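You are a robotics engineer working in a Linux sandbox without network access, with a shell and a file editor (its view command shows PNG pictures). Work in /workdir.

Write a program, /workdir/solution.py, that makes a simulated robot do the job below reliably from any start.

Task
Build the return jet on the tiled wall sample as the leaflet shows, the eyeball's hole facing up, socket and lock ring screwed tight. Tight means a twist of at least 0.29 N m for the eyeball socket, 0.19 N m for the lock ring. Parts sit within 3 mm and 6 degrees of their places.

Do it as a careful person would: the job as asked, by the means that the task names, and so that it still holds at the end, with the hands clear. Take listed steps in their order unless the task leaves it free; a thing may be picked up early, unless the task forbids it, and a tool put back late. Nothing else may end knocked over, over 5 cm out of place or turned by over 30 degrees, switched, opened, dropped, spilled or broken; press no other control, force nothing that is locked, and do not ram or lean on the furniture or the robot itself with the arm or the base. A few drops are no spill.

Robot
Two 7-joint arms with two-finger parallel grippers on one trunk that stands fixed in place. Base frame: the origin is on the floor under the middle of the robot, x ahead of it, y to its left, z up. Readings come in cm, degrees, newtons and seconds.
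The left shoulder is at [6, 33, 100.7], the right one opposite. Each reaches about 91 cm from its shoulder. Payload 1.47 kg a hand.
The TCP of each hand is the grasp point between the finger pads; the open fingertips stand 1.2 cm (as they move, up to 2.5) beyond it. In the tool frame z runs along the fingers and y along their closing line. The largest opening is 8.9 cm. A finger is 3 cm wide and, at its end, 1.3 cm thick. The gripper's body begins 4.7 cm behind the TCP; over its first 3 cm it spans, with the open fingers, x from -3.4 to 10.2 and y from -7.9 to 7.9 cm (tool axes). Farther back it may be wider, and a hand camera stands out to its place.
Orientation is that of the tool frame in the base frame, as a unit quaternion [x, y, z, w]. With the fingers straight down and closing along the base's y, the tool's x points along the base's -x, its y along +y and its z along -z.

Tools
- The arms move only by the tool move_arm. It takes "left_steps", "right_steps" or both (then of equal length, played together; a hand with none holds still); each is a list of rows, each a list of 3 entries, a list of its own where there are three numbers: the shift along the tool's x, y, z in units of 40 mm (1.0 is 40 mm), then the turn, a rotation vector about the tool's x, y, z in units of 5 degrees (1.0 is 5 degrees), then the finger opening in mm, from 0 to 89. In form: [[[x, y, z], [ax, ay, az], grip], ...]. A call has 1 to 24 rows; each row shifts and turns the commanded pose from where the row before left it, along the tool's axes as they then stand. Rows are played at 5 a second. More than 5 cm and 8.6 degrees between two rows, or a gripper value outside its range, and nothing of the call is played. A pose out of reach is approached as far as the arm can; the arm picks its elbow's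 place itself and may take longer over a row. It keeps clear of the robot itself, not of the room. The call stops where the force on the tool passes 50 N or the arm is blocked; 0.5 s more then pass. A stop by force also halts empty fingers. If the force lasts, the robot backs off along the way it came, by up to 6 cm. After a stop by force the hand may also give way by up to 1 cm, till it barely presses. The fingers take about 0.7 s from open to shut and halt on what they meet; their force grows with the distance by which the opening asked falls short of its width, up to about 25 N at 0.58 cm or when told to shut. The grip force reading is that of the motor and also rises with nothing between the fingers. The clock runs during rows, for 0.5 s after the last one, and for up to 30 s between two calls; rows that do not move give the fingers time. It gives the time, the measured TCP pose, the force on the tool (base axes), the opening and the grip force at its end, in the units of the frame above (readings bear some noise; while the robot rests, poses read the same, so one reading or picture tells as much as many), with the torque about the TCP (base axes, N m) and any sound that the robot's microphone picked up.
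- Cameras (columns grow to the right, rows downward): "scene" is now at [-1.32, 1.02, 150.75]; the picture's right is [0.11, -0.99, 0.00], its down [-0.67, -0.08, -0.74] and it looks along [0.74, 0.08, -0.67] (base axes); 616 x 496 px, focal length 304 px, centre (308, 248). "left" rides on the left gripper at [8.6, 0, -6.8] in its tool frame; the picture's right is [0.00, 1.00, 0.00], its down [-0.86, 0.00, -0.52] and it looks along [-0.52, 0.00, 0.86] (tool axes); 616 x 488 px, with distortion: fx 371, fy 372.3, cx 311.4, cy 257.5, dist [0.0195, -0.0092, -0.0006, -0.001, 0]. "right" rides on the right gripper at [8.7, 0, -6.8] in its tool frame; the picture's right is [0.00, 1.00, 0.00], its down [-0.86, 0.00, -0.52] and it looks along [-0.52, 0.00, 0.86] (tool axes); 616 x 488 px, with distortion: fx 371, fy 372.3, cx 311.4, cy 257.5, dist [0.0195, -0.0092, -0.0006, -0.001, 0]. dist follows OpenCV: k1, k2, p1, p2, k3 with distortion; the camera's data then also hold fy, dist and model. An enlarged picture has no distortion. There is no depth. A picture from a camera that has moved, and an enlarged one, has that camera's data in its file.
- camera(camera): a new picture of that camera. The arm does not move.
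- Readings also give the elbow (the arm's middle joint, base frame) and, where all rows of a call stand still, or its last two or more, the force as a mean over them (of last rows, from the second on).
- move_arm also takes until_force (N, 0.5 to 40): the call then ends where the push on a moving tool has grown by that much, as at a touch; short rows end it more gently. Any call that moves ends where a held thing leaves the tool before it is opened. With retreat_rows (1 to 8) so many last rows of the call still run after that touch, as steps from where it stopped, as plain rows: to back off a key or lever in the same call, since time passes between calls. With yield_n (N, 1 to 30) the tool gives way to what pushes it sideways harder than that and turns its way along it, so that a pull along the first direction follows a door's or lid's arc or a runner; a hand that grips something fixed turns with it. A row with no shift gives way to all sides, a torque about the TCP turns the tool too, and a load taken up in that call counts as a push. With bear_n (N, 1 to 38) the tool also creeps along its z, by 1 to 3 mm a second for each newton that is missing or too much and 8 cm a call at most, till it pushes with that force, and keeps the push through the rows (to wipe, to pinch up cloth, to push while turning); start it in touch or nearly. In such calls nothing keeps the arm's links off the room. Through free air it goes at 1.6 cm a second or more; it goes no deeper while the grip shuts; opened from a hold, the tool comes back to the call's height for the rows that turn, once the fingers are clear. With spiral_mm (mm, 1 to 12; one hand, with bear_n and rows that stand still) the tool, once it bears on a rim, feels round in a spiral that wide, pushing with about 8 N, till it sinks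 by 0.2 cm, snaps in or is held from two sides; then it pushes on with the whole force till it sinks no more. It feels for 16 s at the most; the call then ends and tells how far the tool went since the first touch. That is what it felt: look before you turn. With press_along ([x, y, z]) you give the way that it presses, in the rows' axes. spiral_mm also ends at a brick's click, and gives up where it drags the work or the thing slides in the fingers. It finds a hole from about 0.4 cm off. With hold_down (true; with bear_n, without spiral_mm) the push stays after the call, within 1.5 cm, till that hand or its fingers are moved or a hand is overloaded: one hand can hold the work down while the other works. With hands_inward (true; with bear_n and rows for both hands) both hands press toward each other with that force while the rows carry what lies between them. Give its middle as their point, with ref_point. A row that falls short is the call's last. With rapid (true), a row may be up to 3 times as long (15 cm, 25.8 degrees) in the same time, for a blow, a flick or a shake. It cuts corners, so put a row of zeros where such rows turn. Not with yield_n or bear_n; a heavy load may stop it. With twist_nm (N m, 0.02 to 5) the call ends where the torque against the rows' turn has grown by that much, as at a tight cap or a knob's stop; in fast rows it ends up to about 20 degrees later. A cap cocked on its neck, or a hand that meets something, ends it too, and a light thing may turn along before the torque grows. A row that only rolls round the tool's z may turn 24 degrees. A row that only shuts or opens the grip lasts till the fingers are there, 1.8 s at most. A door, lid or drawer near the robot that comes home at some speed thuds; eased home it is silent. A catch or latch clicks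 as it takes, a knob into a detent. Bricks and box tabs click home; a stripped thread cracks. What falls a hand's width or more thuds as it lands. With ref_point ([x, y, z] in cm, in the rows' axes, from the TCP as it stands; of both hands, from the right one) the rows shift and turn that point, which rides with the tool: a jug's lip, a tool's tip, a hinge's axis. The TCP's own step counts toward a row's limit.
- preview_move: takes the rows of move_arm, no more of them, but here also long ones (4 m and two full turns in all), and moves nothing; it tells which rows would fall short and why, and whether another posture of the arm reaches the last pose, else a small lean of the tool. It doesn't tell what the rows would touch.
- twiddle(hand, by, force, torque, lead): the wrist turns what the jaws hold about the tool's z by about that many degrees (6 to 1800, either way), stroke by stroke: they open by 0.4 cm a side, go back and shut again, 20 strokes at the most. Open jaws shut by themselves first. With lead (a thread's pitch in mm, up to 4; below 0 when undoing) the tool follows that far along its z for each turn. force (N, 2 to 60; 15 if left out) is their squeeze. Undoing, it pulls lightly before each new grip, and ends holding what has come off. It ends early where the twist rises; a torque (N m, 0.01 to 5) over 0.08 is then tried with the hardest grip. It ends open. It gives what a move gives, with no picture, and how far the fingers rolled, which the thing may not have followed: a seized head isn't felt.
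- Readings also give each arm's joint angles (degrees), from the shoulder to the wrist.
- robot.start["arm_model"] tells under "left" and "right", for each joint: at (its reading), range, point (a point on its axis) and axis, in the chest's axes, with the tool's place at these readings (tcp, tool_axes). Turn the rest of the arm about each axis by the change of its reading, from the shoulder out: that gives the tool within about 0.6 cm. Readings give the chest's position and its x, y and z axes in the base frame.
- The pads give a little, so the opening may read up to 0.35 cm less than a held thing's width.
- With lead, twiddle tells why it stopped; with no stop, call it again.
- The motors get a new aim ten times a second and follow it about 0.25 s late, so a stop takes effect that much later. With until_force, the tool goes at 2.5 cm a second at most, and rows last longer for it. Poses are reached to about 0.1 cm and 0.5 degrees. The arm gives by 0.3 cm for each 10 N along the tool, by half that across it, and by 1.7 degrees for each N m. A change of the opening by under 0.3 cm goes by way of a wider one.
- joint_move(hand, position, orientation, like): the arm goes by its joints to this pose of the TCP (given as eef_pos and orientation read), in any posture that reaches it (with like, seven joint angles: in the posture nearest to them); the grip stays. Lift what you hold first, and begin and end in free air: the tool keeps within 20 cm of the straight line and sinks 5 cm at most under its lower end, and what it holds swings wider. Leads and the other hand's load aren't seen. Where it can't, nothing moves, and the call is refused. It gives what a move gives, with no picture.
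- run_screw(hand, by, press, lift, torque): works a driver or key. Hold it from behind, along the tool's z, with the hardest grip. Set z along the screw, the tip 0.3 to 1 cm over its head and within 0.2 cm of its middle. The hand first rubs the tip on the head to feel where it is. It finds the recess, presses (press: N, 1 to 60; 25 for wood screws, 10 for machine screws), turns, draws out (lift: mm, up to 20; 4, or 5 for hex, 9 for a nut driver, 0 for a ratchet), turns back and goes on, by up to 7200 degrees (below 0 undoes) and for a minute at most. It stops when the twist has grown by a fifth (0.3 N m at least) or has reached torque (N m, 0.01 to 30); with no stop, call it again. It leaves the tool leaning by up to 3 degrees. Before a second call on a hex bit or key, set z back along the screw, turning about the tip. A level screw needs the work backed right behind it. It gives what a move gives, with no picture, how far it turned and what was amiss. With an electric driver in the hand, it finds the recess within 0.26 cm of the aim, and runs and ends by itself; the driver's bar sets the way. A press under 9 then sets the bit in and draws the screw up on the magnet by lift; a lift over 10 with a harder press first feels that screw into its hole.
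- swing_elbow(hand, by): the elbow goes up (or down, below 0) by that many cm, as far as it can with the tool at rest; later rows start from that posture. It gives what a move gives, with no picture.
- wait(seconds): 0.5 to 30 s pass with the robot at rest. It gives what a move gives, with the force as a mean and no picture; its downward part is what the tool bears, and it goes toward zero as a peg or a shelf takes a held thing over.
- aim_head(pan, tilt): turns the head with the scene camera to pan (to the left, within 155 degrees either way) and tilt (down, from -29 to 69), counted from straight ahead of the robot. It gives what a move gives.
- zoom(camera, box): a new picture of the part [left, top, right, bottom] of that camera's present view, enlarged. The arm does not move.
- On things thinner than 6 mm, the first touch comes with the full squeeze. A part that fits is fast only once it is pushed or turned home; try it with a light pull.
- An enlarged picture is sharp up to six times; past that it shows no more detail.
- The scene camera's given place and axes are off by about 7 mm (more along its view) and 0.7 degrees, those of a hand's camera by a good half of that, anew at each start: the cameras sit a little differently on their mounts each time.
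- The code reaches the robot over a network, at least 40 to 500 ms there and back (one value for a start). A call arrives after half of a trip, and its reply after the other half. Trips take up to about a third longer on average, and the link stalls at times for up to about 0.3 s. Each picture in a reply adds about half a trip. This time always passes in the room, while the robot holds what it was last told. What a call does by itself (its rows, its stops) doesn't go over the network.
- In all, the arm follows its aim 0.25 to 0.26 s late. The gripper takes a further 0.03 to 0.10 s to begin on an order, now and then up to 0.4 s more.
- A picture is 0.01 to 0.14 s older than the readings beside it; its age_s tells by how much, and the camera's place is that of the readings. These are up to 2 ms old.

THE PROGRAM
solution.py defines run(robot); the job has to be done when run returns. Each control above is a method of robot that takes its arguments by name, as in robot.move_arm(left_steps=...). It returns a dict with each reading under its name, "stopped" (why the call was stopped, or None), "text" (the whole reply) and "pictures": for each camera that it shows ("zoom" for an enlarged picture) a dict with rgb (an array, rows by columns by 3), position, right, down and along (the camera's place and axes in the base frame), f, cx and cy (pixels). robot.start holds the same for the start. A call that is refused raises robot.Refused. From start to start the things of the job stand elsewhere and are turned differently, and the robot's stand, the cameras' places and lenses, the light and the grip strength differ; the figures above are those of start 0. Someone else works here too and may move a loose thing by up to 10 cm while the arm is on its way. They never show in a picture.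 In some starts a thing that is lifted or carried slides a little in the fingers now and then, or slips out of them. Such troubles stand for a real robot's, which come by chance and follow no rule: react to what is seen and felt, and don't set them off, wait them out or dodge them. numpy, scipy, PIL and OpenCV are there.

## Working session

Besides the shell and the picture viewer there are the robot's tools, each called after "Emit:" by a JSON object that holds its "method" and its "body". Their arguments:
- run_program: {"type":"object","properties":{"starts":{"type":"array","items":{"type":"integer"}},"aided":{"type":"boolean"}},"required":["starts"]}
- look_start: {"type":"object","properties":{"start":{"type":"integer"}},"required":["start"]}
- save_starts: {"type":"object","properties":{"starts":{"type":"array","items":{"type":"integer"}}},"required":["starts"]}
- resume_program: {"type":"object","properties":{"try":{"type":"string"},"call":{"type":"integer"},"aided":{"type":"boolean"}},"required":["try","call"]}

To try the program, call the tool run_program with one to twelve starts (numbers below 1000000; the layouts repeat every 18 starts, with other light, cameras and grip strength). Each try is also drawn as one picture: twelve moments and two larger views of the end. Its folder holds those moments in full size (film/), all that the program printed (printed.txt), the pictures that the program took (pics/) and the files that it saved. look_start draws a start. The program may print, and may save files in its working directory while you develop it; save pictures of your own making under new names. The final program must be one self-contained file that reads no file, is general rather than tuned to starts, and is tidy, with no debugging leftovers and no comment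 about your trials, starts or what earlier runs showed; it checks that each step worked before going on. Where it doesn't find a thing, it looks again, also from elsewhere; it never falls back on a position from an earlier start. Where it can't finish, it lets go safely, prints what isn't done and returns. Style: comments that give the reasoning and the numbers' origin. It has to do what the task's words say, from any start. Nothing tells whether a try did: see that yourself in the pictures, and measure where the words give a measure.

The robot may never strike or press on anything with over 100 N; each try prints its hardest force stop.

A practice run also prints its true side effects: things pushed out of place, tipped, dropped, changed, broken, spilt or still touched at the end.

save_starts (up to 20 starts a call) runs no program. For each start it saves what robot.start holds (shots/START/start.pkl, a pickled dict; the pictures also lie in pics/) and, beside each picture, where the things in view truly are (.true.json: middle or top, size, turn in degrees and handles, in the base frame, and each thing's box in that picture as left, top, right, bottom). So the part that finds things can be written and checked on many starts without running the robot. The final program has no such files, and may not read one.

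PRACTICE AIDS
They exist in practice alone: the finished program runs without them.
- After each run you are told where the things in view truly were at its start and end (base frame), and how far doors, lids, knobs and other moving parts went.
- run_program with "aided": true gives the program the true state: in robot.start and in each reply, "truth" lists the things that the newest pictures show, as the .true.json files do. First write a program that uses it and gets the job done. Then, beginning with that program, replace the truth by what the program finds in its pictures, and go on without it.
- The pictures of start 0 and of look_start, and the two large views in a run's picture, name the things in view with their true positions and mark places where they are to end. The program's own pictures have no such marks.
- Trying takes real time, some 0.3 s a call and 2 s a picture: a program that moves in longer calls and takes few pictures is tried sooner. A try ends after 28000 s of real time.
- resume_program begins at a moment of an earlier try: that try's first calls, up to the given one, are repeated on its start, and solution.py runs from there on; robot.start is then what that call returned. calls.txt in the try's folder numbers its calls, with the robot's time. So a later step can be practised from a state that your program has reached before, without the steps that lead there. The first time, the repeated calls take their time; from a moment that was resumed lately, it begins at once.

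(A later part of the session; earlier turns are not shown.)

```bash
cd /workdir/dev; cat p3_find.py p4_arm.py
```

```text
# ---------------------------------------------------------------- finding things by colour

def tones(rgb):
    """Logarithms of green, red / green and blue / green; the 6 damps the grain in the dark."""
    red, green, blue = np.moveaxis(np.log(np.asarray(rgb, np.float32) + 6), -1, 0)
    return np.stack([green, red - green, blue - green], axis=-1)


WOOD = np.array([4.9, 0.2, -0.35])      # the bench's tones in average light


def wood_tones(view):
    """The bench's own tones in this picture, which give the light and the camera's colour cast."""
    all_tones = tones(view.smooth[::4, ::4]).reshape(-1, 3)
    warm = (abs(all_tones - WOOD) < [0.9, 0.15, 0.2]).all(axis=1)
    return np.median(all_tones[warm], axis=0) if warm.mean() > 0.1 else WOOD


def has_colour(colour, rgb, wood):
    """Against the wood, (red, blue) is about (-0.14, 0.25) for white, grey and black, (-0.43, 0.82)
    for the navy rings and (-0.6, 0.45) for the tiles; black is a third as bright as the wood."""
    light, red, blue = np.moveaxis(tones(rgb) - wood, -1, 0)
    if colour == "wood":
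        return (blue < 0.14) & (red > -0.1)
    if colour == "navy":
        return (blue > 0.5) & (blue + red > 0.15)
    if colour == "tiles":
        return (red < -0.35) & (blue > 0.2) & (blue + red < 0.15)
    darkest, brightest = {"black": (-9, -0.5), "grey": (-1.2, 0.3), "white": (-0.6, 9)}[colour]
    return (0.14 < blue) & (blue < 0.5) & (-0.35 < red) & (red < -0.04) & (darkest < light) & (light < brightest)


def spots(view, shape, wood, level, jet, jet_radius):
    """Up to four patches of the part's colour and size, best first: (pixel, whether wood is round it).
    The circle round the point jet is left out, since what is there may have the same colour."""
    radius = shape.radius * view.scale(view.at_level(view.centre, level))
    span = np.arange(-int(1.4 * radius), int(1.4 * radius) + 1)
    distance = np.hypot(*np.meshgrid(span, span)) / radius
    disc, around = distance < 1, (distance > 1.1) & (distance < 1.4)
    counted = np.ones(view.rgb.shape[:2], np.float32)
    cv2.circle(counted, tuple(int(c) for c in view.project(jet)), int(jet_radius * view.scale(jet)), 0, -1)

    def share(colour, area):
        kernel = area / area.sum()
        return (cv2.filter2D(has_colour(colour, view.smooth, wood) * counted, -1, kernel)
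                / np.maximum(cv2.filter2D(counted, -1, kernel), 0.6))

    score, wooden = share(shape.colour, disc) - share(shape.colour, around), share("wood", around)
    found = []
    while len(found) < 4 and score.max() > 0.22:
        row, column = np.unravel_index(score.argmax(), score.shape)
        cv2.circle(score, (int(column), int(row)), int(2 * radius), 0, -1)
        if view.sees(view.at_level((column, row), level)[None])[0]:
            found.append(((column, row), wooden[row, column] > 0.3))
    return found


def tile_patch(view):
    """The middle of the tiles; their 19.2 cm square gives the distance.  None if they are not seen."""
    # The median takes out the blue lettering on the sample's front; the closing bridges the grout.
    mask = cv2.medianBlur(has_colour("tiles", view.rgb, WOOD).astype(np.uint8), 5)
    mask = cv2.morphologyEx(mask, cv2.MORPH_CLOSE, np.ones((5, 5), np.uint8))
    patches = cv2.findContours(mask, cv2.RETR_EXTERNAL, cv2.CHAIN_APPROX_SIMPLE)[0]
    for patch in sorted(patches, key=cv2.contourArea, reverse=True)[:2]:
        corners = np.array([view.at_level(pixel, view.eye[2] - 70)[:2] for pixel in patch[:, 0]], np.float32)
        middle, sides, _ = cv2.minAreaRect(corners)
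        if cv2.contourArea(patch) > 600 and min(sides) > 0.8 * max(sides):
            return view.eye + (np.array([*middle, view.eye[2] - 70]) - view.eye) * 19.2 / np.mean(sides)
    return None


def line_bearing(view, centre, inner, outer, fold):
    """Bearing of the straight lines on a level ring round centre: fold 2 if parallel, 4 if a grid."""
    x, y = np.meshgrid(*[np.arange(-outer, outer, 0.08)] * 2)
    points = centre + np.stack([x, y, 0 * x], axis=-1)
    along_y, along_x = np.gradient(view.sample(view.project(points))[..., 0])
    use = (np.hypot(x, y) >= inner) & (np.hypot(x, y) < outer) & view.sees(points.reshape(-1, 3)).reshape(x.shape)
    slopes = (along_x + 1j * along_y)[use]
    return float(np.degrees(np.angle(np.sum(abs(slopes) ** 2 * np.exp(1j * fold * np.angle(slopes))))) / fold + 90)


# ---------------------------------------------------------------- one arm with its camera

DOWN = np.diag([-1.0, 1.0, -1.0])       # fingers straight down, closing along the base's y
WIDEST = 8.9
PLAIN = (0, 25, 0, 95, 0, 60, 0)        # joint angles with the elbow up, which keeps it off the walls


class Arm:
    """Moves are straight lines.  An attitude is a roll (0: the camera points away from the
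    shoulder) and a lean (a rotation vector); keeping the roll inside ROLLS keeps the last
    joint, which stops at 175 degrees, from swinging the elbow out."""

    ROLLS = 160

    def __init__(self, robot, name):
        self.robot, self.name, self.reply = robot, name, robot.start
        self.side = 1 if name == "left" else -1
        self.shoulder = np.add(robot.start["chest position"], robot.start["arm_model"][name]["point"][0])
        self.home = self.shoulder + [40, 0, 5]      # parked clear of the bench and the other arm
        self.opening = WIDEST
        self.failed = []                            # (TCP, tool) that the arm did not get to
        self.mount, self.wood = np.zeros(6), WOOD
        self.lens = robot.start["pictures"][name]
        camera = View(self.lens)
        self.camera = (camera.eye - self.tcp) @ self.tool, self.tool.T @ camera.axes

    @property
    def tcp(self):
        return np.array(self.reply[self.name + "_eef_pos"], float)

    @property
    def tool(self):
        return Rotation.from_quat(self.reply[self.name + "_orientation"]).as_matrix()

    @property
    def gap(self):
        return self.reply[self.name + "_finger_gap"]

    @property
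    def roll(self):
        return self.angles(self.tcp, self.tool)[0]

    @property
    def joints(self):
        return self.reply[self.name + "_joint angles"]

    @property
    def twisted(self):
        """In the plain posture the upper arm's and forearm's rolls are near 0 and the wrist is bent down."""
        return abs(self.joints[2]) > 70 or abs(self.joints[4]) > 100 or self.joints[5] < 0

    def call(self, control, **arguments):
        try:
            self.reply = getattr(self.robot, control)(**arguments)
        except self.robot.Refused as refusal:
            raise Trouble(f"{control} is refused: {refusal}") from refusal
        return self.reply["stopped"]

    def attitude(self, point, roll, lean=(0, 0, 0)):
        return rot(lean) @ rot(UP * (bearing(point - self.shoulder) + 180 - roll)) @ DOWN

    def angles(self, point, tool):
        lean = swing(-UP, tool[:, 2])
        return wrap(bearing(point - self.shoulder) - bearing((rot(-lean) @ tool)[:, 0])), lean

    def pitched(self, point, roll, pitch):
        """The attitude leant about the closing line; a pitch over 0 raises the camera's side."""
        return self.attitude(point, roll, pitch * heading(bearing(point - self.shoulder) - roll - 90))

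    def wrist(self, tcp, tool):
        """From the arm model: the wrist lies 24.7 behind the TCP and 7.6 toward the shoulder."""
        back = self.shoulder - tcp
        return tcp - 24.7 * tool[:, 2] + 7.6 * unit(back - tool[:, 2] * (back @ tool[:, 2]))

    def reaches(self, tcp, tool):
        """The stretched arm spans 64.9 from shoulder to wrist, of which 1 is kept in reserve."""
        return (np.linalg.norm(self.wrist(tcp, tool) - self.shoulder) < 63.9
                and abs(self.angles(tcp, tool)[0]) <= self.ROLLS
                and not any(apart(tcp, p) < 6 and np.linalg.norm(rotvec(tool.T @ a)) < 18 for p, a in self.failed))

    def play(self, poses, **options):
        """Go through the (tcp, tool) poses, one row each.  Returns why it stopped, or None."""
        poses = [(self.tcp, self.tool), *poses]
        rows = [[((q - p) @ a / 4).tolist(), (rotvec(a.T @ b) / 5).tolist(), 10 * self.opening]
                for (p, a), (q, b) in zip(poses, poses[1:])]
        for first in range(0, len(rows), 24):
            if self.call("move_arm", **{self.name + "_steps": rows[first:first + 24]}, **options):
                break
        return self.reply["stopped"]

    def line(self, tcp, tool, step):
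        """Poses on the way from here to there, at most step cm and 8 degrees apart."""
        start = self.tcp
        (roll, lean), (new_roll, new_lean) = self.angles(start, self.tool), self.angles(tcp, tool)
        joint = -self.side * self.joints[6]
        roll = joint + wrap(roll - joint)
        turn = (abs(new_roll - roll) + np.linalg.norm(new_lean - lean)
                + 2 * abs(wrap(bearing(tcp - self.shoulder) - bearing(start - self.shoulder))))
        count = int(max(np.linalg.norm(tcp - start) / step, turn / 8)) + 1
        shares = np.arange(1, count + 1) / count
        points = start + np.outer(shares, tcp - start)
        return [(p, self.attitude(p, roll + s * (new_roll - roll), lean + s * (new_lean - lean)))
                for p, s in zip(points, shares)]

    def go(self, tcp, tool=None, step=4.0, within=0.6, wary=False):
        """A move through free air; a wary one is slow and ends at a touch of 8 N.
        The joints stick by about 1 mm, so a fine move is repeated."""
        tool = self.tool if tool is None else tool
        for _ in range(4):
            stopped = self.play(self.line(tcp, tool, step), **({"until_force": 8} if wary else {}))
            miss, turn = np.linalg.norm(self.tcp - tcp), np.linalg.norm(rotvec(self.tool.T @ tool))
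            if stopped or miss < within and turn < 0.4 + 3 * within:
                break
        short = not stopped and (miss > within + 0.5 or turn > 5)
        if (short or "blocked" in (stopped or "")) and angle(tool[:, 2], -UP) > 15:
            self.failed.append((tcp, tool))
        if short:
            raise Short(f"the {self.name} hand does not get to {np.round(tcp, 1)}")
        if stopped:
            raise Trouble("a move " + stopped.split(";")[0])

    def feel(self, tcp, force=3.0, step=0.25):
        """Move slowly toward tcp until something is touched.  Returns whether it was."""
        return bool(self.play(self.line(tcp, self.tool, step), until_force=force))

    def grip(self, opening):
        self.opening = opening
        self.play([(self.tcp, self.tool)])

    def pose_at(self, joints):
        """(TCP, tool) at these joint angles, by the arm model."""
        model = self.robot.start["arm_model"][self.name]
        tcp, tool = np.array(model["tcp"]), np.transpose(model["tool_axes"])
        for to, at, point, axis in reversed(list(zip(joints, model["at"], model["point"], model["axis"]))):
            turn = rot(np.multiply(axis, to - at))
            tcp, tool = point + turn @ (tcp - point), turn @ tool
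        return tcp + self.robot.start["chest position"], tool

    def by_joints(self, tcp, tool, like):
        self.call("joint_move", hand=self.name, position=tcp.tolist(),
                  orientation=Rotation.from_matrix(tool).as_quat().tolist(), like=[float(a) for a in like])

    def raise_elbow(self):
        """Moves with a leant hand can leave the elbow far out to the side, where the wall is."""
        if self.side * (self.reply[self.name + "_elbow"][1] - self.shoulder[1]) > 10:
            self.call("swing_elbow", hand=self.name, by=15)

    def look(self, point=None, radius=None):
        """The camera's whole view without distortion, or the part within radius of point, enlarged."""
        size = np.array(self.lens["rgb"].shape[1::-1])
        corner, span = np.zeros(2), size
        if point is not None:
            place, axes = self.camera
            q = ((point - self.tcp) @ self.tool - place) @ axes
            depth = max(q[2], 5.0)
            span = size * np.clip(2 * radius * self.lens["f"] / depth / size[1], 1 / 6, 1)
            pixel = self.lens["f"] * q[:2] / depth + [self.lens["cx"], self.lens["cy"]]
            corner = np.clip(pixel - span / 2, 0, size - span)
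        reply = self.robot.zoom(camera=self.name, box=[int(c) for c in (*corner, *(corner + span))])
        return View(reply["pictures"]["zoom"], self.mount, (self.tcp, self.tool, self.gap))
```

```bash
cd /workdir/dev; sed -n 1,400p p5_job.py
```

```text
# ---------------------------------------------------------------- the job

# Levels over the floor of the fitting's recess, measured in pictures and by touch.
BENCH, RAILS, TILES, RIM = -4.3, -2.6, -0.3, 0.7

# seat: the level of the part's foot when fitted; lands: its level where it meets its thread.
# band: the height over the foot at which it is gripped; bite: how far past that the fingertips go.
# match: the least share of its outline that must be seen; other things reach 0.1 less at most.
# lead: the thread's pitch in mm.  twists: N m to tighten with, the first about half as much
# again as is asked; the later ones, still over it, are for pads that slip.
Step = namedtuple("Step", "shape seat lands band bite match lead twists")
STEPS = (Step(GASKET, 0.0, 0.0, 0.16, 0.42, 0.48, 0, ()),
         Step(FACE_RING, 0.37, 0.37, 0.35, 0.3, 0.6, 0, ()),
         Step(SOCKET, -0.9, -0.2, 2.85, 0.35, 0.62, 2.5, (0.45, 0.38, 0.33)),
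         Step(EYEBALL, 2.22, 2.22, 1.45, 0.5, 0.72, 0, ()),
         Step(LOCK_RING, 2.63, 3.1, 0.7, 0.4, 0.6, 2.0, (0.34, 0.28, 0.23)))
BALL, LOCK = STEPS[3:]
ROUNDS = 16     # of looking and acting, for one part; without trouble it takes two to four


def hand_points(opening):
    """Points on the fingertips and on the rest of the hand in tool axes, from the gripper's data."""
    def box(xs, ys, zs):
        spans = [np.linspace(a, b, int(abs(b - a) / 1.2) + 2) for a, b in (xs, ys, zs)]
        points = np.stack(np.meshgrid(*spans), axis=-1).reshape(-1, 3)
        return np.vstack([points, points * [1, -1, 1]])

    tip, inner = tip_depth(opening), opening / 2
    fingers = box((-1.5, 1.5), (inner, inner + 1.3), (tip - 2.5, tip))
    links = box((-1.5, 1.5), (inner, inner + 3.4), (-4.7, tip - 2.5))
    body = box((-3.4, 10.2), (0, 7.9), (-7.7, -4.7))
    flange = box((-5, 5), (0, 5), (-12, -10))
    return fingers, np.vstack([links, body, flange])


def opening_for(step):
    return min(2 * step.shape.radius + 1.4, WIDEST)


def headroom(step, pose):
    """How far the fingertips rise from their grip to the top of the part."""
    return step.shape.highest(pose) - (pose.foot + pose.axis * step.band)[2] + step.bite


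class Job:
    """Each round looks at where the part really is and then does what that calls for, so a part
    that was moved, slid or fell is dealt with like any other."""

    def __init__(self, robot):
        self.robot = robot
        self.arms = [Arm(robot, "right"), Arm(robot, "left")]
        self.arm = self.arms[0]     # the one at work; the other is parked
        self.foot = None            # of the fitting
        self.square = 0.0           # bearing of the sample's edges
        self.rest = None            # middle of the gasket's rest and bearing of its rails
        self.places = {}            # shape: pose, of the loose parts as last seen
        self.fitted = {}            # shape: level, of the parts that are in place
        self.held = None            # pose in tool axes of the part in the hand
        self.twist = 0              # N m that the part in question has been tightened with
        self.misses = []            # where the part in question was expected and not seen

    # ------------------------------------------------------------ getting about

    def solids(self, but=None):
        """The fitting and what is in it, as (shape, pose)."""
        return [(shape, Pose(self.foot + UP * level, UP))
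                for shape, level in {FITTING: 0.0, **self.fitted}.items() if shape is not but]

    def off_sample(self, points):
        """How far the points lie outside the 20.8 cm square of the sample, seen from above."""
        return abs((points - self.foot) @ rot(UP * self.square))[..., :2].max(axis=-1) - 10.4

    def room(self, tcp, tool, step, pose):
        """The least distance from the open hand to the things round the part.
        The fingertips may come down to whatever the part lies on."""
        fingers, rest = (points @ tool.T + tcp for points in hand_points(opening_for(step)))
        points = np.vstack([fingers, rest, self.arm.wrist(tcp, tool) - 7 * np.eye(3)])
        floor = self.foot[2]
        # Each thing is its outline from above, as distances outside it, and its top.
        things = [(self.foot[0] - 19 - points[:, 0], floor + BENCH), (self.off_sample(points), floor + TILES)]
        for shape, place in [*self.solids(), *self.places.items()]:
            if shape is not step.shape:
                radius = shape.radius if abs(place.axis[2]) > 0.9 else np.hypot(shape.radius, shape.height / 2)
                things.append((np.hypot(*(points - shape.middle(place)).T[:2]) - radius, shape.highest(place)))
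        if self.rest is not None:
            things.append((np.hypot(*(points - self.rest[0]).T[:2]) - 7.1, floor + RAILS))
        gaps = [np.maximum(aside, points[:, 2] - top)[len(fingers) * (top < step.shape.lowest(pose) + 0.3):].min()
                for aside, top in things]
        # The leaflet stands behind the sample and the parts, at times closely, and leans back.
        leaflet = max(self.foot[0] + 16, pose.foot[0] + step.shape.radius + 2.5) + (points[:, 2] - floor - BENCH) / 4
        # The bench ends at a wall some 57 to the right of the sample.
        return min(*gaps, (leaflet - points[:, 0]).min(), points[:, 1].min() - self.foot[1] + 54)

    def travel(self, tcp, tool):
        """Take the hand there over the top of everything, turning it well in front of the leaflet."""
        arm = self.arm
        if apart(arm.tcp, tcp) > 3 or np.linalg.norm(rotvec(arm.tool.T @ tool)) > 15:
            # The jet stands 5.1 high; a leant hand's farthest corner hangs lower than its fingers.
            lean = np.radians(max(angle(-UP, arm.tool[:, 2]), angle(-UP, tool[:, 2])))
            high = self.foot[2] + 6.5 + max(2.5, 12.9 * np.sin(lean) - 4.7 * np.cos(lean))
            start, goal = (arm.tcp, arm.tool), (tcp, tool)
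            for end, limit in ((start, np.inf), (start, 3), (goal, 3), (goal, np.inf)):
                point = np.array([min(end[0][0], self.foot[0] + limit), end[0][1], max(end[0][2], high)])
                attitude = arm.attitude(point, *arm.angles(*end))
                if np.linalg.norm(point - arm.tcp) > 1 or np.linalg.norm(rotvec(arm.tool.T @ attitude)) > 15:
                    # Rising from the edge of its reach, the arm may fall a little short.
                    with suppress(Short if end is start else ()):
                        arm.go(point, attitude, within=1.2)
                    arm.raise_elbow()
        arm.go(tcp, tool, step=2.0)

    def park(self):
        self.travel(self.arm.home, self.arm.attitude(self.arm.home, 0))

    def straighten(self):
        """A hand leant far can leave the arm twisted, so that straight moves fall short or swing the
        elbow into the wall.  The joints turn back with the least swing of the hand where the upper
        arm stands upright and the wrist is straight, which is high over the bench."""
        arm = self.arm
        if not arm.twisted:
            return
        with suppress(Short):
            self.travel(*arm.pose_at([12, -10, 0, 136, 0, 2, 0]))
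        with suppress(Trouble):
            arm.call("swing_elbow", hand=arm.name, by=15)
        # In four stages, as one long move may be refused with a part in the hand.
        for joints in np.linspace(arm.joints, [12, -10, 0, 136, 0, 25, 0], 5)[1:]:
            tcp, tool = arm.pose_at(joints)
            arm.by_joints(np.array([*tcp[:2], max(tcp[2], self.foot[2] + 15)]), tool, joints)

    def use(self, arm):
        if arm is not self.arm:
            self.park()
            self.arm = arm

    def use_for(self, point):
        """Change hands if the point lies well over on the other hand's side."""
        if point[1] * self.arm.side < -7:
            self.use(next(arm for arm in self.arms if arm is not self.arm))

    # ------------------------------------------------------------ finding the fitting

    def likely_places(self):
        """Where the fitting may be: where it was, then wherever the head camera sees the tiles."""
        if self.foot is not None:
            yield self.foot
            self.park()
        for pan, tilt in ((0, 45), (25, 45), (-25, 45), (0, 25), (0, 65)):
            self.robot.aim_head(pan=pan, tilt=tilt)
            tiles = tile_patch(View(self.robot.camera(camera="scene")["pictures"]["scene"]))
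            if tiles is not None:
                yield tiles - UP * TILES

    def find_fitting(self):
        arm, measured = self.arm, any(either.mount.any() for either in self.arms)
        for place in self.likely_places():
            tcp = place + UP * 18
            (arm.go if self.foot is None else self.travel)(tcp, arm.pitched(tcp, 0, 20))
            view = arm.look(place, 12)
            # The head camera's height is good to about 3 cm; twice that is searched.
            levels = [self.foot[2]] if measured else place[2] + np.arange(-6.3, 6.4, 0.7)
            guesses = [Pose(np.array([*place[:2], z]), UP) for z in levels]
            found = fit(view, FITTING, guesses, 10, upright=arm.mount.any())
            if found.match > (0.35 if arm.mount.any() else 0.55):
                self.foot = found.pose.foot
                self.square = line_bearing(view, self.foot + UP * TILES, 5.8, 9, 4)
                return
            # A dropped ring can cover most of it; the rest is enough to see that it has not moved.
            if arm.mount.any() and found.match > 0.18 and apart(found.pose.foot, self.foot) < 0.4:
                return
        raise Trouble("the wall fitting is not to be seen")

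    def calibrate(self):
        """Work out how this hand's camera sits, from the empty fitting seen four ways and touched."""
        arm, sightings = self.arm, []

        def sight(shifts, slack):
            view = arm.look(self.foot, 6.5)
            guesses = [Pose(self.foot + shift, UP) for shift in product(shifts, shifts, (-0.6, 0, 0.6))]
            found = fit(view, FITTING, guesses, slack)
            if found.match < 0.5:
                raise Trouble("the wall fitting is not where it was")
            sightings.append(sighting(view, found.pose))

        for height, roll, pitch in ((13, 0, 25), (9, -100, 0), (9, 80, 0)):
            self.travel(self.foot + UP * height, arm.pitched(self.foot, roll, pitch))
            sight((-1, 0, 1), 0.9)      # a camera not yet calibrated may be 1.5 cm off
        arm.mount, self.foot, _ = calibrate(sightings, self.foot, felt=False)
        arm.go(self.foot + UP * 5, arm.attitude(self.foot, 0))
        arm.go(self.foot + UP * 3.2, within=0.15, wary=True)
        sight((0,), 0.6)
        # The open fingertips just span the fitting's rim.
        if not arm.feel(self.foot + UP * 1.0, step=0.12):
            raise Trouble("the rim of the wall fitting is not felt")
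        felt = np.array([*self.foot[:2], arm.tcp[2] - tip_depth(arm.gap) - RIM])
        arm.mount, self.foot, error = calibrate(sightings, felt, felt=True)
        if error > 0.06:
            arm.mount = np.zeros(6)
            raise Trouble("the views of the wall fitting do not agree")

    def sight_fitting(self, view, part):
        """Bring the fitting's place up to date from a view in which the (shape, pose) part covers some of it."""
        found = fit(view, FITTING, [Pose(self.foot, UP)], 0.6, [*self.solids(but=FITTING), part], upright=True)
        if found.match < 0.4:
            raise Trouble("the wall fitting is not where it was")
        self.foot = found.pose.foot

    # ------------------------------------------------------------ finding the parts

    def supports(self, step, point):
        """The heights at which the part's lowest point may lie there."""
        if apart(point, self.foot) < 4.5:
            levels = step.lands, 1.2
        elif self.off_sample(point) < 1:
            levels = (TILES, BENCH) if self.off_sample(point) > -1.5 else (TILES,)
        else:
            levels = (BENCH, RAILS) if step.shape is GASKET else (BENCH,)
        return [self.foot[2] + level for level in levels]

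    def recognise(self, step, view, axis, guesses, slack):
        """The part's pose in the view, or None; guesses(axis) are the poses to try with an axis.

        The likely axis is tried first, then upside down, then all round if the match is not good yet.
        A less likely way has to do clearly better.
        """
        shape, solids, best = step.shape, self.solids(), Fit(None)
        coloured = has_colour(shape.colour, view.smooth, self.arm.wood)

        def possible(found):
            ground = TILES if self.off_sample(shape.middle(found.pose)) < -2 else BENCH
            columns, rows = view.skin(shape, found.pose, solids).astype(int).T
            return (found.match >= step.match and coloured[rows, columns].sum() > 2 + len(rows) / 2
                    and shape.lowest(found.pose) > self.foot[2] + ground - 1.2)

        for axes in ([axis], [-axis], [axis, -axis, *leanings(axis, 12, 30, 53, 77, 100, 125, 150, 168)]):
            if len(axes) == 1 or best.match < step.match + 0.15:
                poses = [guess for way in axes for guess in guesses(way)]
                found = fits(view, shape, poses, slack, solids, coloured=coloured)
                found = max(filter(possible, found), key=lambda f: f.merit, default=best)
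                if found.merit > 1.1 * best.merit:
                    best = found
        pose = best.pose
        if pose is None:
            return None
        # The gasket and the eyeball are alike at both ends.
        if shape in (GASKET, EYEBALL) and pose.axis[2] < 0:
            pose = shape.posed(shape.middle(pose), -pose.axis)
        # Away from the fitting, a part that is close to lying flat does, which fixes its place better.
        # Seen along its axis, a thin ring changes too little with its tilt to tell 8 degrees from none.
        close = 8 if shape is GASKET and angle(view.eye - pose.foot, UP) < 25 else 4
        if angle(pose.axis, UP) < close and apart(pose.foot, self.foot) > 4.5:
            for z in self.supports(step, pose.foot):
                if abs(pose.foot[2] - z) < 0.5:
                    return refine(view, shape, Pose(view.at_level(view.project(pose.foot), z), UP), solids, z).pose
        return pose

    def note(self, shape, pose, view):
        """Keep the part's place.  A gasket at the level of the rails shows them through its hole."""
        self.places[shape] = pose
        if shape is GASKET and abs(pose.foot[2] - self.foot[2] - RAILS) < 0.01:
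            self.rest = pose.foot, line_bearing(view, pose.foot, 0, 2.2, 2)

    def identify(self, step, wide, pixel):
        """Enlarge the view round that pixel and see whether the part is there, upright or not."""
        shape = step.shape
        levels = self.supports(step, wide.at_level(pixel, self.foot[2] + shape.height / 2))
        under = [(wide.at_level(pixel, z + shape.height / 2), z) for z in levels]
        view = self.arm.look(under[-1][0], shape.radius + 3)
        pose = self.recognise(step, view, UP, lambda axis: [shape.resting(xy, axis, z) for xy, z in under], 3.0)
        if pose is None or sum(apart(miss, pose.foot) < 1 for miss in self.misses) > 1:
            return False
        self.note(shape, pose, view)
        return True

    def survey(self, point, steps):
        """Look straight down on the bench round the point and note where those parts are.
        The fingers cover the near third of the view, so the hand stands back from the point."""
        self.use_for(point)
        arm = self.arm
        tcp = np.array([point[0] - 7, point[1], self.foot[2] + 24])
        self.travel(tcp, arm.pitched(tcp, 0, 33))
        wide = arm.look()
        arm.wood = wood_tones(wide)
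        for step in steps:
            level = self.foot[2] + BENCH + step.shape.height / 2
            # The fitting's mouth is as black as the gasket; later, the jet has all the other colours.
            found = spots(wide, step.shape, arm.wood, level, self.foot, 4.9 if FACE_RING in self.fitted else 2.6)
            # The leaflet's drawings have neither wood nor tiles round them.
            pixels = [pixel for pixel, on_wood in found
                      if on_wood or self.off_sample(wide.at_level(pixel, self.foot[2])) < 2]
            # What has dropped into the fitting does not stand out by its colour.
            if apart(point, self.foot) < 12:
                pixels.append(wide.project(self.foot + UP * (step.lands + step.shape.height / 2)))
            any(self.identify(step, wide, pixel) for pixel in pixels)

    def search(self, step, near):
        """Survey the bench from one place after another, beginning near that point."""
        here = self.foot + np.clip(near - self.foot, [-4, -28, 0], [10, 28, 0])
        grid = [self.foot + [x, y, 0] for x in (-4, 10) for y in (-28, -14, 0, 14, 28)]
        for point in [here, *sorted(grid, key=lambda p: apart(p, here))]:
            self.survey(point, [step])
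            if step.shape in self.places:
                return
        raise Lost(f"the {step.shape.name} is not to be seen")

    # ------------------------------------------------------------ taking a part

    def on_rails(self, pose):
        return self.rest is not None and np.linalg.norm(pose.foot - self.rest[0]) < 1.2

    def grip_at(self, step, pose, tool):
        """The TCP that puts the pads on the part's band.  A leant finger has one corner lower,
        so it takes the part nearer to that corner, which may come right down to the support."""
        sine = abs(tool[2, 0])
        aside = max(1.5 - 0.18 / max(sine, 1e-6), 0) * np.sign(tool[2, 0]) * tool[:, 0]
        tip = pose.foot + pose.axis * step.band + tool[:, 2] * step.bite + aside
        if not self.on_rails(pose):
            tip[2] = max(tip[2], step.shape.lowest(pose) + 1.5 * sine)
        return tip - tool[:, 2] * tip_depth(2 * step.shape.radius)

    def choose_grip(self, step, pose):
        """(TCP, tool, room) of the grip that has room round the hand and is most nearly along the part's axis."""
        arm, grips = self.arm, []
        for roll, pitch in product([arm.roll, *range(-150, 151, 10)], range(0, 71, 10)):
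            tool = arm.pitched(pose.foot, roll, pitch)
            closing = tool[:, 1] - pose.axis * (tool[:, 1] @ pose.axis)
            # The gasket overhangs its rails at the sides only.
            if angle(tool[:, 1], closing) > 8 or self.on_rails(pose) and abs(tool[:, 1] @ heading(self.rest[1])) > 0.2:
                continue
            tool = rot(swing(tool[:, 1], closing)) @ tool
            tcp = self.grip_at(step, pose, tool)
            if arm.reaches(tcp, tool):
                room = self.room(tcp, tool, step, pose)
                skew = angle(-tool[:, 2], UP if step.shape is EYEBALL else pose.axis)
                # A skew grip may need a second one, so it is worth a few mm of room to avoid it.
                cost = skew + 10 * (skew > 3) + 0.02 * (abs(roll - arm.roll) + abs(roll)) - 40 * min(room, 1.2)
                grips.append((cost, tcp, tool, room))
        if not grips:
            raise Lost(f"the {step.shape.name} is out of reach")
        return min(grips, key=lambda grip: grip[0])[1:]

    def approach(self, step):
        """Hover over the part with open fingers and see exactly where it is."""
        shape = step.shape
        if shape not in self.places:
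            self.search(step, self.arm.tcp)
        self.use_for(self.places[shape].foot)
        self.straighten()
        arm, pose = self.arm, self.places.pop(shape)
        tcp, tool, _ = self.choose_grip(step, pose)
        arm.opening = opening_for(step)
        self.travel(tcp + UP * (headroom(step, pose) + 3), tool)
        middle = shape.middle(pose)
        view = arm.look(middle, 7 if apart(middle, self.foot) < 3 else shape.radius + 2)
        expected, pose = pose, self.recognise(step, view, pose.axis, lambda axis: [shape.posed(middle, axis)], 1.5)
        if pose is None:
            self.misses.append(expected.foot)
            raise Trouble(f"the {shape.name} is not where it was")
        self.note(shape, pose, view)
        if apart(shape.middle(pose), self.foot) < 3:
            self.sight_fitting(view, (shape, pose))
        return pose

    def reach_round(self, step, pose, tcp, tool):
        """Bring the open fingers down either side of the part."""
        arm, clear = self.arm, headroom(step, pose)
        self.travel(tcp + UP * (clear + 3), tool)
        arm.go(tcp + UP * (clear + 0.4), tool, within=0.1, wary=True)
        if arm.feel(tcp) and arm.tcp[2] > tcp[2] + 0.3:
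            raise Trouble(f"a finger comes down on something at the {step.shape.name}")

    def grasp(self, step, pose):
        arm = self.arm
        arm.grip(0)
        del self.places[step.shape]
        if not self.has_width_of(step):
            raise Trouble(f"the fingers close to {arm.gap} cm on the {step.shape.name}")
        self.held = Pose((pose.foot - arm.tcp) @ arm.tool, pose.axis @ arm.tool)
        self.misses.clear()

    def has_width_of(self, step):
        """The pads give by up to 0.35 cm, and the flutes are about 0.1 deep."""
        return -0.5 < self.arm.gap - 2 * step.shape.radius < 0.3

    def lift(self, step, by):
        """Raise the held part.  If it is caught it is let go, or it would take the sample along."""
        pose = self.carried()
        try:
            self.arm.go(self.arm.tcp + UP * by, wary=True)
        except Trouble:
            self.let_go(step, pose)
            raise

    def pick(self, step, pose):
        tcp, tool, room = self.choose_grip(step, pose)
        if room < -0.5:
            raise Trouble(f"there is no room to take the {step.shape.name}")
        self.reach_round(step, pose, tcp, tool)
```

```bash
cd /workdir/dev; sed -n 400,800p p5_job.py
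```

```text
        self.reach_round(step, pose, tcp, tool)
        self.grasp(step, pose)
        self.lift(step, max(self.foot[2] + RIM + 1 - step.shape.lowest(pose), 2.5))
        self.see_held(step)

    # ------------------------------------------------------------ carrying and placing

    def carried(self):
        return Pose(self.arm.tcp + self.arm.tool @ self.held.foot, self.arm.tool @ self.held.axis)

    def see_held(self, step, view=None):
        """Measure how the part sits in the fingers now.  It can slide, and swivel between the pads."""
        arm, shape, last = self.arm, step.shape, self.carried()
        view = view or arm.look(shape.middle(last), shape.radius + 2)
        found = fit(view, shape, [last], 1.0, self.solids())
        if found.match < step.match + 0.15:
            swivelled = [shape.posed(shape.middle(last) + arm.tool[:, 2] * out, rot(arm.tool[:, 1] * by) @ last.axis)
                         for by in range(-45, 46, 9) for out in (0, 0.6)]
            found = max(found, fit(view, shape, swivelled, 1.5, self.solids()), key=lambda f: f.match)
        if found.match < step.match - 0.1:
            raise Trouble(f"the {shape.name} is not seen in the hand")
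        self.held = Pose((found.pose.foot - arm.tcp) @ arm.tool, found.pose.axis @ arm.tool)

    def holding(self, step, level, roll):
        """(TCP, tool) that hold the part upright over the fitting with its foot at that level.
        The eyeball goes in whichever way it is held and is set upright afterwards."""
        tool = self.arm.attitude(self.foot, roll)
        if step.shape is not EYEBALL:
            tool = tool @ rot(swing(self.held.axis, -UP))
        return self.foot + UP * (level + step.shape.height / 2) - tool @ step.shape.middle(self.held), tool

    def carry(self, step, point):
        """Take the part over that point.  It stays low, so that it would not fall far, and rises
        only to pass the fitting, 9.5 cm from whose axis the fingers and any part are clear of it."""
        arm, shape = self.arm, step.shape
        middle = shape.middle(self.carried())
        out = (middle - self.foot) * [1, 1, 0]
        gate = self.foot + unit(out) * min(np.linalg.norm(out), 9.5)
        top = max(solid.highest(pose) for solid, pose in self.solids())
        high = middle[2] + max(top + 1.3 - shape.lowest(self.carried()), 0)
        for xy, z in ((gate, middle[2]), (gate, high), (point, high)):
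            target = np.array([*xy[:2], z])
            if np.linalg.norm(target - shape.middle(self.carried())) > 0.5:
                tool = arm.attitude(target, *arm.angles(arm.tcp, arm.tool))
                arm.go(target - tool @ shape.middle(self.held), tool, step=1.5)

    def let_go(self, step, pose):
        self.arm.grip(opening_for(step))
        self.held, self.places[step.shape] = None, pose

    def set_down(self, step):
        """Put the part on a corner of the tiles, as near to upright as the hand can turn it, to take it
        again more squarely.  If it would topple and roll away, it is laid on its side instead."""
        arm, shape, ways = self.arm, step.shape, []
        corners = [self.foot + 9.5 * heading(self.square + 45 + 90 * k) + UP * TILES for k in range(4)]
        corners = sorted(corners, key=lambda corner: apart(corner, arm.shoulder))[:2]
        self.carry(step, corners[0])
        self.see_held(step)
        # At this slant its middle is over the edge of its foot; 5 degrees are kept in hand.
        steepest = np.degrees(np.arctan2(shape.section[1, 0], shape.height / 2)) - 5
        for (rank, corner), roll, pitch in product(enumerate(corners), range(-150, 151, 15), range(-70, 71, 5)):
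            tool = arm.pitched(corner, roll, pitch)
            axis = tool @ self.held.axis
            cost = slant = angle(axis, UP)
            if slant < steepest:
                # Let go at a slant, the part tips over its lowest edge; it is to land on the spot.
                tipping = shape.radius * (1 - axis[2]) + shape.height / 2 * np.hypot(*axis[:2])
                pose, end = shape.resting(corner + unit(axis * [1, 1, 0]) * tipping, axis, corner[2]), Pose(corner, UP)
            else:
                pose = end = shape.resting(corner, axis, corner[2])
                cost = 90 + abs(slant - 90)
            cost += 5 * rank + 0.12 * abs(roll - arm.roll)
            ways.append((cost, pose.foot - tool @ self.held.foot, tool, pose, end))
        for _, tcp, tool, pose, end in sorted(ways, key=lambda way: way[0]):
            if (self.off_sample(pose.foot + unit(pose.axis * [1, 1, 0]) * shape.radius * pose.axis[2]) < -0.3
                    and arm.reaches(tcp, tool) and self.room(tcp, tool, step, pose) > 0.8):
                self.travel(tcp + UP * 2.5, tool)
                arm.feel(tcp - UP * 0.8)
                self.let_go(step, end)
                return
        raise Trouble(f"there is no room to put the {shape.name} down")

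    def roll_to_insert(self, step):
        """A roll at which the hand can hold the part upright on its seat, or None.  A part to be
        screwed has to be along the wrist's axis, and the wrist is wound back for one long turn."""
        if step.lead:
            return -150 if angle(self.held.axis, -UP) < 3.5 else None
        level = max(step.lands, RIM) + 0.5
        for roll in sorted([self.arm.roll, *range(-150, 151, 15)], key=lambda r: abs(r - self.arm.roll)):
            tcp, tool = self.holding(step, level, roll)
            if self.arm.reaches(tcp, tool) and self.room(tcp, tool, step, Pose(self.foot + UP * level, UP)) > -0.1:
                return roll
        return None

    def lower(self, step, touch, roll):
        """Bring the lined-up part down till it touches.  Returns whether it may be let go."""
        arm, shape, before = self.arm, step.shape, self.held
        arm.go(*self.holding(step, touch + 0.8, roll), within=0.07, wary=True)
        self.see_held(step)
        slid = np.linalg.norm(shape.middle(self.held) - shape.middle(before))
        if slid > 0.2 or angle(self.held.axis, before.axis) > 3:
            # A part that has slid down into its place is better left there than pulled out again.
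            foot = self.carried().foot
            return apart(foot, self.foot) < 0.35 and foot[2] < self.foot[2] + touch + 0.4
        arm.feel(self.holding(step, step.lands - 0.5, roll)[0], force=4, step=0.15)
        if step.lead:
            if self.carried().foot[2] > self.foot[2] + step.lands + 0.25:
                return False
            self.start_thread()
        return True

    def insert(self, step):
        """Line the part up over its seat by sight, lower it and let go.  Failing that, it stays in the hand."""
        arm, shape = self.arm, step.shape
        self.carry(step, self.foot)
        for _ in range(6):
            roll = self.roll_to_insert(step)
            if roll is None:
                return
            # The fingers round a wide ring meet the fitting's rim first; the ring drops the rest of the way.
            tcp, tool = self.holding(step, 0, roll)
            touch = max(step.lands, self.foot[2] + RIM - tcp[2] - (hand_points(arm.gap)[0] @ tool[2]).min())
            arm.go(*self.holding(step, touch + 3, roll), step=1.5, within=0.15)
            view = arm.look(self.foot + UP * (touch + 2), 7)
            self.see_held(step, view)
            self.sight_fitting(view, (shape, self.carried()))
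            tcp, tool = self.holding(step, touch + 3, roll)
            if apart(tcp, arm.tcp) > 0.4 or np.linalg.norm(rotvec(arm.tool.T @ tool)) > 3:
                continue
            if self.lower(step, touch, roll):
                self.let_go(step, shape.posed(self.foot + UP * (step.lands + shape.height / 2), self.carried().axis))
                return
            self.lift(step, 2.2)

    def nudge(self, pose):
        """Push a ring that hangs on the rim to the middle, with an open finger level with the rim."""
        arm, inward = self.arm, unit((self.foot - pose.foot) * [1, 1, 0])
        roll = (bearing(self.foot - arm.shoulder) - bearing(inward)) % 180 - 90
        tcp = np.array([*pose.foot[:2], self.foot[2] + RIM + 0.15 + tip_depth(WIDEST)])
        self.travel(tcp + UP * 3, arm.attitude(self.foot, roll))
        arm.feel(tcp)
        # Past the middle by the recess's play of 0.1, so that it is sure to drop in.
        end = self.foot + inward * (arm.gap / 2 - GASKET.radius + 0.12)
        arm.feel(np.array([*end[:2], arm.tcp[2]]), force=4, step=0.1)

    def press_gasket(self):
        """Whether the fingertips feel it lying flat; black in a dark recess is not seen well enough.
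        With an edge on the recess's chamfer it feels 0.3 or more higher, and is rubbed round to drop in."""
        arm, gap = self.arm, 4.4        # puts the fingertips on the ring and 0.5 clear of the recess's wall
        tcp = self.foot + UP * (GASKET.height + tip_depth(gap))
        arm.grip(gap)
        arm.go(tcp + UP * 1.0, arm.attitude(tcp, arm.roll), within=0.1, wary=True)
        arm.feel(tcp - UP * 0.3, step=0.1)
        arm.play([(arm.tcp, arm.tool)] * 6, bear_n=4)
        flat = abs(arm.tcp[2] - tcp[2]) < 0.2
        if not flat:
            arm.play([(arm.tcp + 0.3 * np.sin(np.pi * k / 24) ** 0.5 * heading(22 * k), arm.tool)
                      for k in range(1, 24)], bear_n=4)
        arm.go(arm.tcp + UP * 2, step=0.5)
        return flat

    def wipe_upright(self, step, pose):
        """Roll the eyeball in its socket by stroking its top with the fingertips.  Once its flat
        lies against them it turns no farther, so the stroke may be a little too long."""
        arm, gap = self.arm, 1.0
        pose = EYEBALL.posed(self.foot + UP * (step.seat + EYEBALL.height / 2), pose.axis)
        middle = EYEBALL.middle(pose)
        stroke = min(np.radians(angle(pose.axis, UP)) * EYEBALL.radius + 0.3, 1.4) * unit(pose.axis * [-1, -1, 0])
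        tcp = np.array([*(middle - stroke / 2)[:2], EYEBALL.highest(pose) + tip_depth(gap)])
        arm.grip(gap)
        self.travel(tcp + UP * 1.0, arm.attitude(tcp, arm.roll))
        if not arm.feel(tcp - UP * 0.6, step=0.1):
            raise Trouble("the eyeball is not felt")
        arm.play(arm.line(arm.tcp + stroke, arm.tool, 0.07), bear_n=3)
        arm.go(arm.tcp + UP * 1.5, step=0.5)
        self.places[EYEBALL] = EYEBALL.posed(middle, UP)

    # ------------------------------------------------------------ screwing

    def start_thread(self):
        """Turn the held part 300 degrees clockwise about its own axis while bearing on it lightly."""
        arm, turns = self.arm, [rot(-UP * by) for by in np.linspace(0, 150, 20)[1:]]
        for _ in range(2):
            foot = self.carried().foot
            if arm.play([(foot + turn @ (arm.tcp - foot), turn @ arm.tool) for turn in turns], bear_n=5, twist_nm=0.2):
                break

    def twiddle(self, step, by, torque):
        """Returns whether the torque was reached, and how far the fingers rolled."""
        arm = self.arm
        stopped = arm.call("twiddle", hand=arm.name, by=by, force=12, torque=torque, lead=step.lead)
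        arm.opening = min(arm.gap, WIDEST)
        return "torque asked" in (stopped or ""), abs(arm.reply["fingers rolled"])

    def straddle(self, step, level, roll):
        """Bring the open fingers round a part that stands on its thread at that level."""
        pose, tool = Pose(self.foot + UP * level, UP), self.arm.attitude(self.foot, roll)
        tcp = self.grip_at(step, pose, tool)
        self.reach_round(step, pose, tcp, tool)
        self.arm.go(tcp, tool, within=0.07)
        return pose

    def unscrew(self, step, by):
        self.arm.call("twiddle", hand=self.arm.name, by=-by, force=12, torque=0.7, lead=-step.lead)
        self.arm.grip(opening_for(step))
        self.arm.go(self.arm.tcp + UP * 5, wary=True)

    def screw(self, step, pose):
        """Run the part down its thread and tighten it.  Returns the twist that it holds, or 0 if not tight yet."""
        level = pose.foot[2] - self.foot[2]
        caught = level < step.lands - 0.07
        pose = self.straddle(step, level, -60 if caught else -150)
        if not caught:
            self.grasp(step, pose)
            self.start_thread()
            self.let_go(step, pose)
            return 0
        self.places[step.shape] = Pose(self.foot + UP * step.seat, UP)
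        # A passing rub can end a run, so it goes on till a further one gets nowhere.
        due, turned, rolled = max(level - step.seat, 0) * 3600 / step.lead, 0, np.inf
        while rolled > 25:
            reached, rolled = self.twiddle(step, max(due - turned, 0) + 200, 0.1)
            turned += rolled
            if not reached or turned > due + 400:
                return 0
        if turned < due - 400:
            # It binds over a turn short of its seat.  Forcing it would spoil the thread.
            self.unscrew(step, (step.lands - level) * 3600 / step.lead + turned + 200)
            raise Trouble(f"the {step.shape.name} is cross-threaded")
        # The last 30 degrees take up the twist.  It is tight when it twice takes the torque
        # without turning.  Short strokes, since slipping pads would drag the loose sample round.
        for torque in step.twists:
            firm = 0
            for _ in range(4):
                reached, rolled = self.twiddle(step, 50, torque)
                if not reached:
                    break
                firm += rolled < 8
                if firm == 2:
                    return torque
        return 0

    # ------------------------------------------------------------ the whole

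    def recover(self, step):
        """After trouble: open an empty hand, and make sure of the fitting's place."""
        if not self.has_width_of(step):
            self.held = None
        if self.held is None:
            self.arm.grip(max(opening_for(step), min(self.arm.gap, WIDEST)))
            self.places.pop(step.shape, None)
        here = self.arm.tcp
        self.straighten()
        self.find_fitting()
        if self.held is None:
            self.search(step, here)

    def advance(self, step, pose):
        """Do what the pose of the loose part calls for.  Returns whether it is in place."""
        shape = step.shape
        middle = shape.middle(pose) - self.foot
        off, level, tilt = np.hypot(*middle[:2]), middle[2] - shape.height / 2, angle(pose.axis, UP)
        if shape is GASKET and off < 0.35 and level < RIM:
            return self.press_gasket()
        # A tilted eyeball is placed less exactly, but it cannot rest near its cup without being in it.
        seated = max(off / 0.25, abs(level - step.seat) / 0.2) < (3 if shape is EYEBALL else 1)
        if seated and tilt < 3 and (self.twist or not step.lead):
            return True
        if seated and shape is EYEBALL:
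            self.wipe_upright(step, pose)
        elif step.lead and off < 0.25 and tilt < 3.5 and level < step.lands + 0.2:
            self.twist = self.screw(step, pose)
        elif shape in (GASKET, FACE_RING) and off < 1.5 and tilt < 20:
            self.nudge(pose)
        else:
            self.pick(step, pose)
        return False

    def install(self, step):
        shape, troubled, offered, self.twist = step.shape, False, False, 0
        for _ in range(ROUNDS):
            try:
                if troubled:
                    self.recover(step)
                    troubled = False
                # A part that fell or was taken off again may have shifted a loose one under it.
                if offered and self.held is None and apart(self.places[shape].foot, self.foot) > 7.5:
                    offered = False
                    for below, above in zip(STEPS, STEPS[1:]):
                        if above is step and not below.lead:
                            self.refit(below)
                if self.held is None and self.advance(step, self.approach(step)):
                    del self.places[shape]
                    self.fitted[shape] = step.seat
                    print(f"The {shape.name} is in place" + (f" and holds {self.twist} N m." if step.lead else "."))
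                    return
                if self.held is not None and self.roll_to_insert(step) is not None:
                    offered = True
                    self.insert(step)
                if self.held is not None:
                    self.set_down(step)
            except Trouble as trouble:
                print(f"Looking again: {trouble}.")
                troubled = True
        raise Lost(f"the {shape.name} would not go in")

    def refit(self, step):
        """Look at a fitted part again and do what it needs."""
        self.places[step.shape] = Pose(self.foot + UP * self.fitted.pop(step.shape), UP)
        self.install(step)

    def eyeball_tilt(self):
        """How far it leans under the lock ring.  If it matches no small tilt, it leans a lot."""
        view = self.arm.look(self.foot + UP * 4, 4)
        guesses = [EYEBALL.posed(self.foot + UP * (BALL.seat + EYEBALL.height / 2), axis)
                   for axis in (UP, *leanings(UP, 8, 16, 24))]
        found = fit(view, EYEBALL, guesses, 0.3, self.solids(but=EYEBALL))
        return angle(found.pose.axis, UP) if found.match > BALL.match - 0.15 else 90

    def free_eyeball(self):
        """Slacken the lock ring by half a turn, set the eyeball upright, and tighten again."""
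        self.straddle(LOCK, LOCK.seat, 60)
        self.unscrew(LOCK, 180)
        self.fitted[LOCK_RING] += LOCK.lead / 20
        self.refit(BALL)
        self.refit(LOCK)

    def check_eyeball(self):
        """The lock ring can roll it.  Of the 6 degrees allowed, 2 are kept for the error of the look."""
        for tries_left in (2, 1, 0):
            tilt = self.eyeball_tilt()
            if tilt < 4:
                print(f"The eyeball's hole faces up, {tilt:.1f} degrees off.")
                return
            if tries_left:
                print("Slackening the lock ring: the eyeball has rolled.")
                self.free_eyeball()
        raise Lost("the eyeball's hole does not stay up")

    def prepare(self, arm):
        """Calibrate this hand's camera and look for the parts on its side."""
        for _ in range(4):
            try:
                self.use(arm)
                self.find_fitting()
                self.straighten()
                self.calibrate()
                self.survey(self.foot + [0, 22 * arm.side, 0], [s for s in STEPS if s.shape not in self.places])
                return
            except Trouble as trouble:
                print(f"Looking again: {trouble}.")
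        raise Lost(f"the {arm.name} hand cannot make out the wall fitting")

    def build(self):
        for arm in self.arms:
            arm.go(np.array([*arm.tcp[:2], max(arm.tcp[2], arm.home[2] + 2)]))
            with suppress(Trouble):     # if refused, the arm is straightened later, where it needs it
                arm.by_joints(arm.home, arm.attitude(arm.home, 0), PLAIN)
        for arm in self.arms:
            self.prepare(arm)
        for step in STEPS:
            self.install(step)
        self.check_eyeball()
        self.park()

    def give_up(self, step):
        """Put down what is held, open the hand and take it clear."""
        arm = self.arm
        if self.held is not None:
            with suppress(Trouble):
                self.set_down(step)
        if self.held is not None:
            with suppress(Trouble):
                arm.feel(arm.tcp - UP * 15)
        with suppress(Trouble):
            arm.grip(WIDEST)
            if self.foot is not None:
                self.park()


def run(robot):
    job = Job(robot)
    try:
        job.build()
    except (Trouble, Lost) as trouble:
        undone = list(dropwhile(lambda step: step.shape in job.fitted, STEPS))
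        job.give_up((undone or STEPS)[0])
        print(f"Giving up: {trouble}.")
        for step in undone:
            print(f"Not done: the {step.shape.name}.")
```

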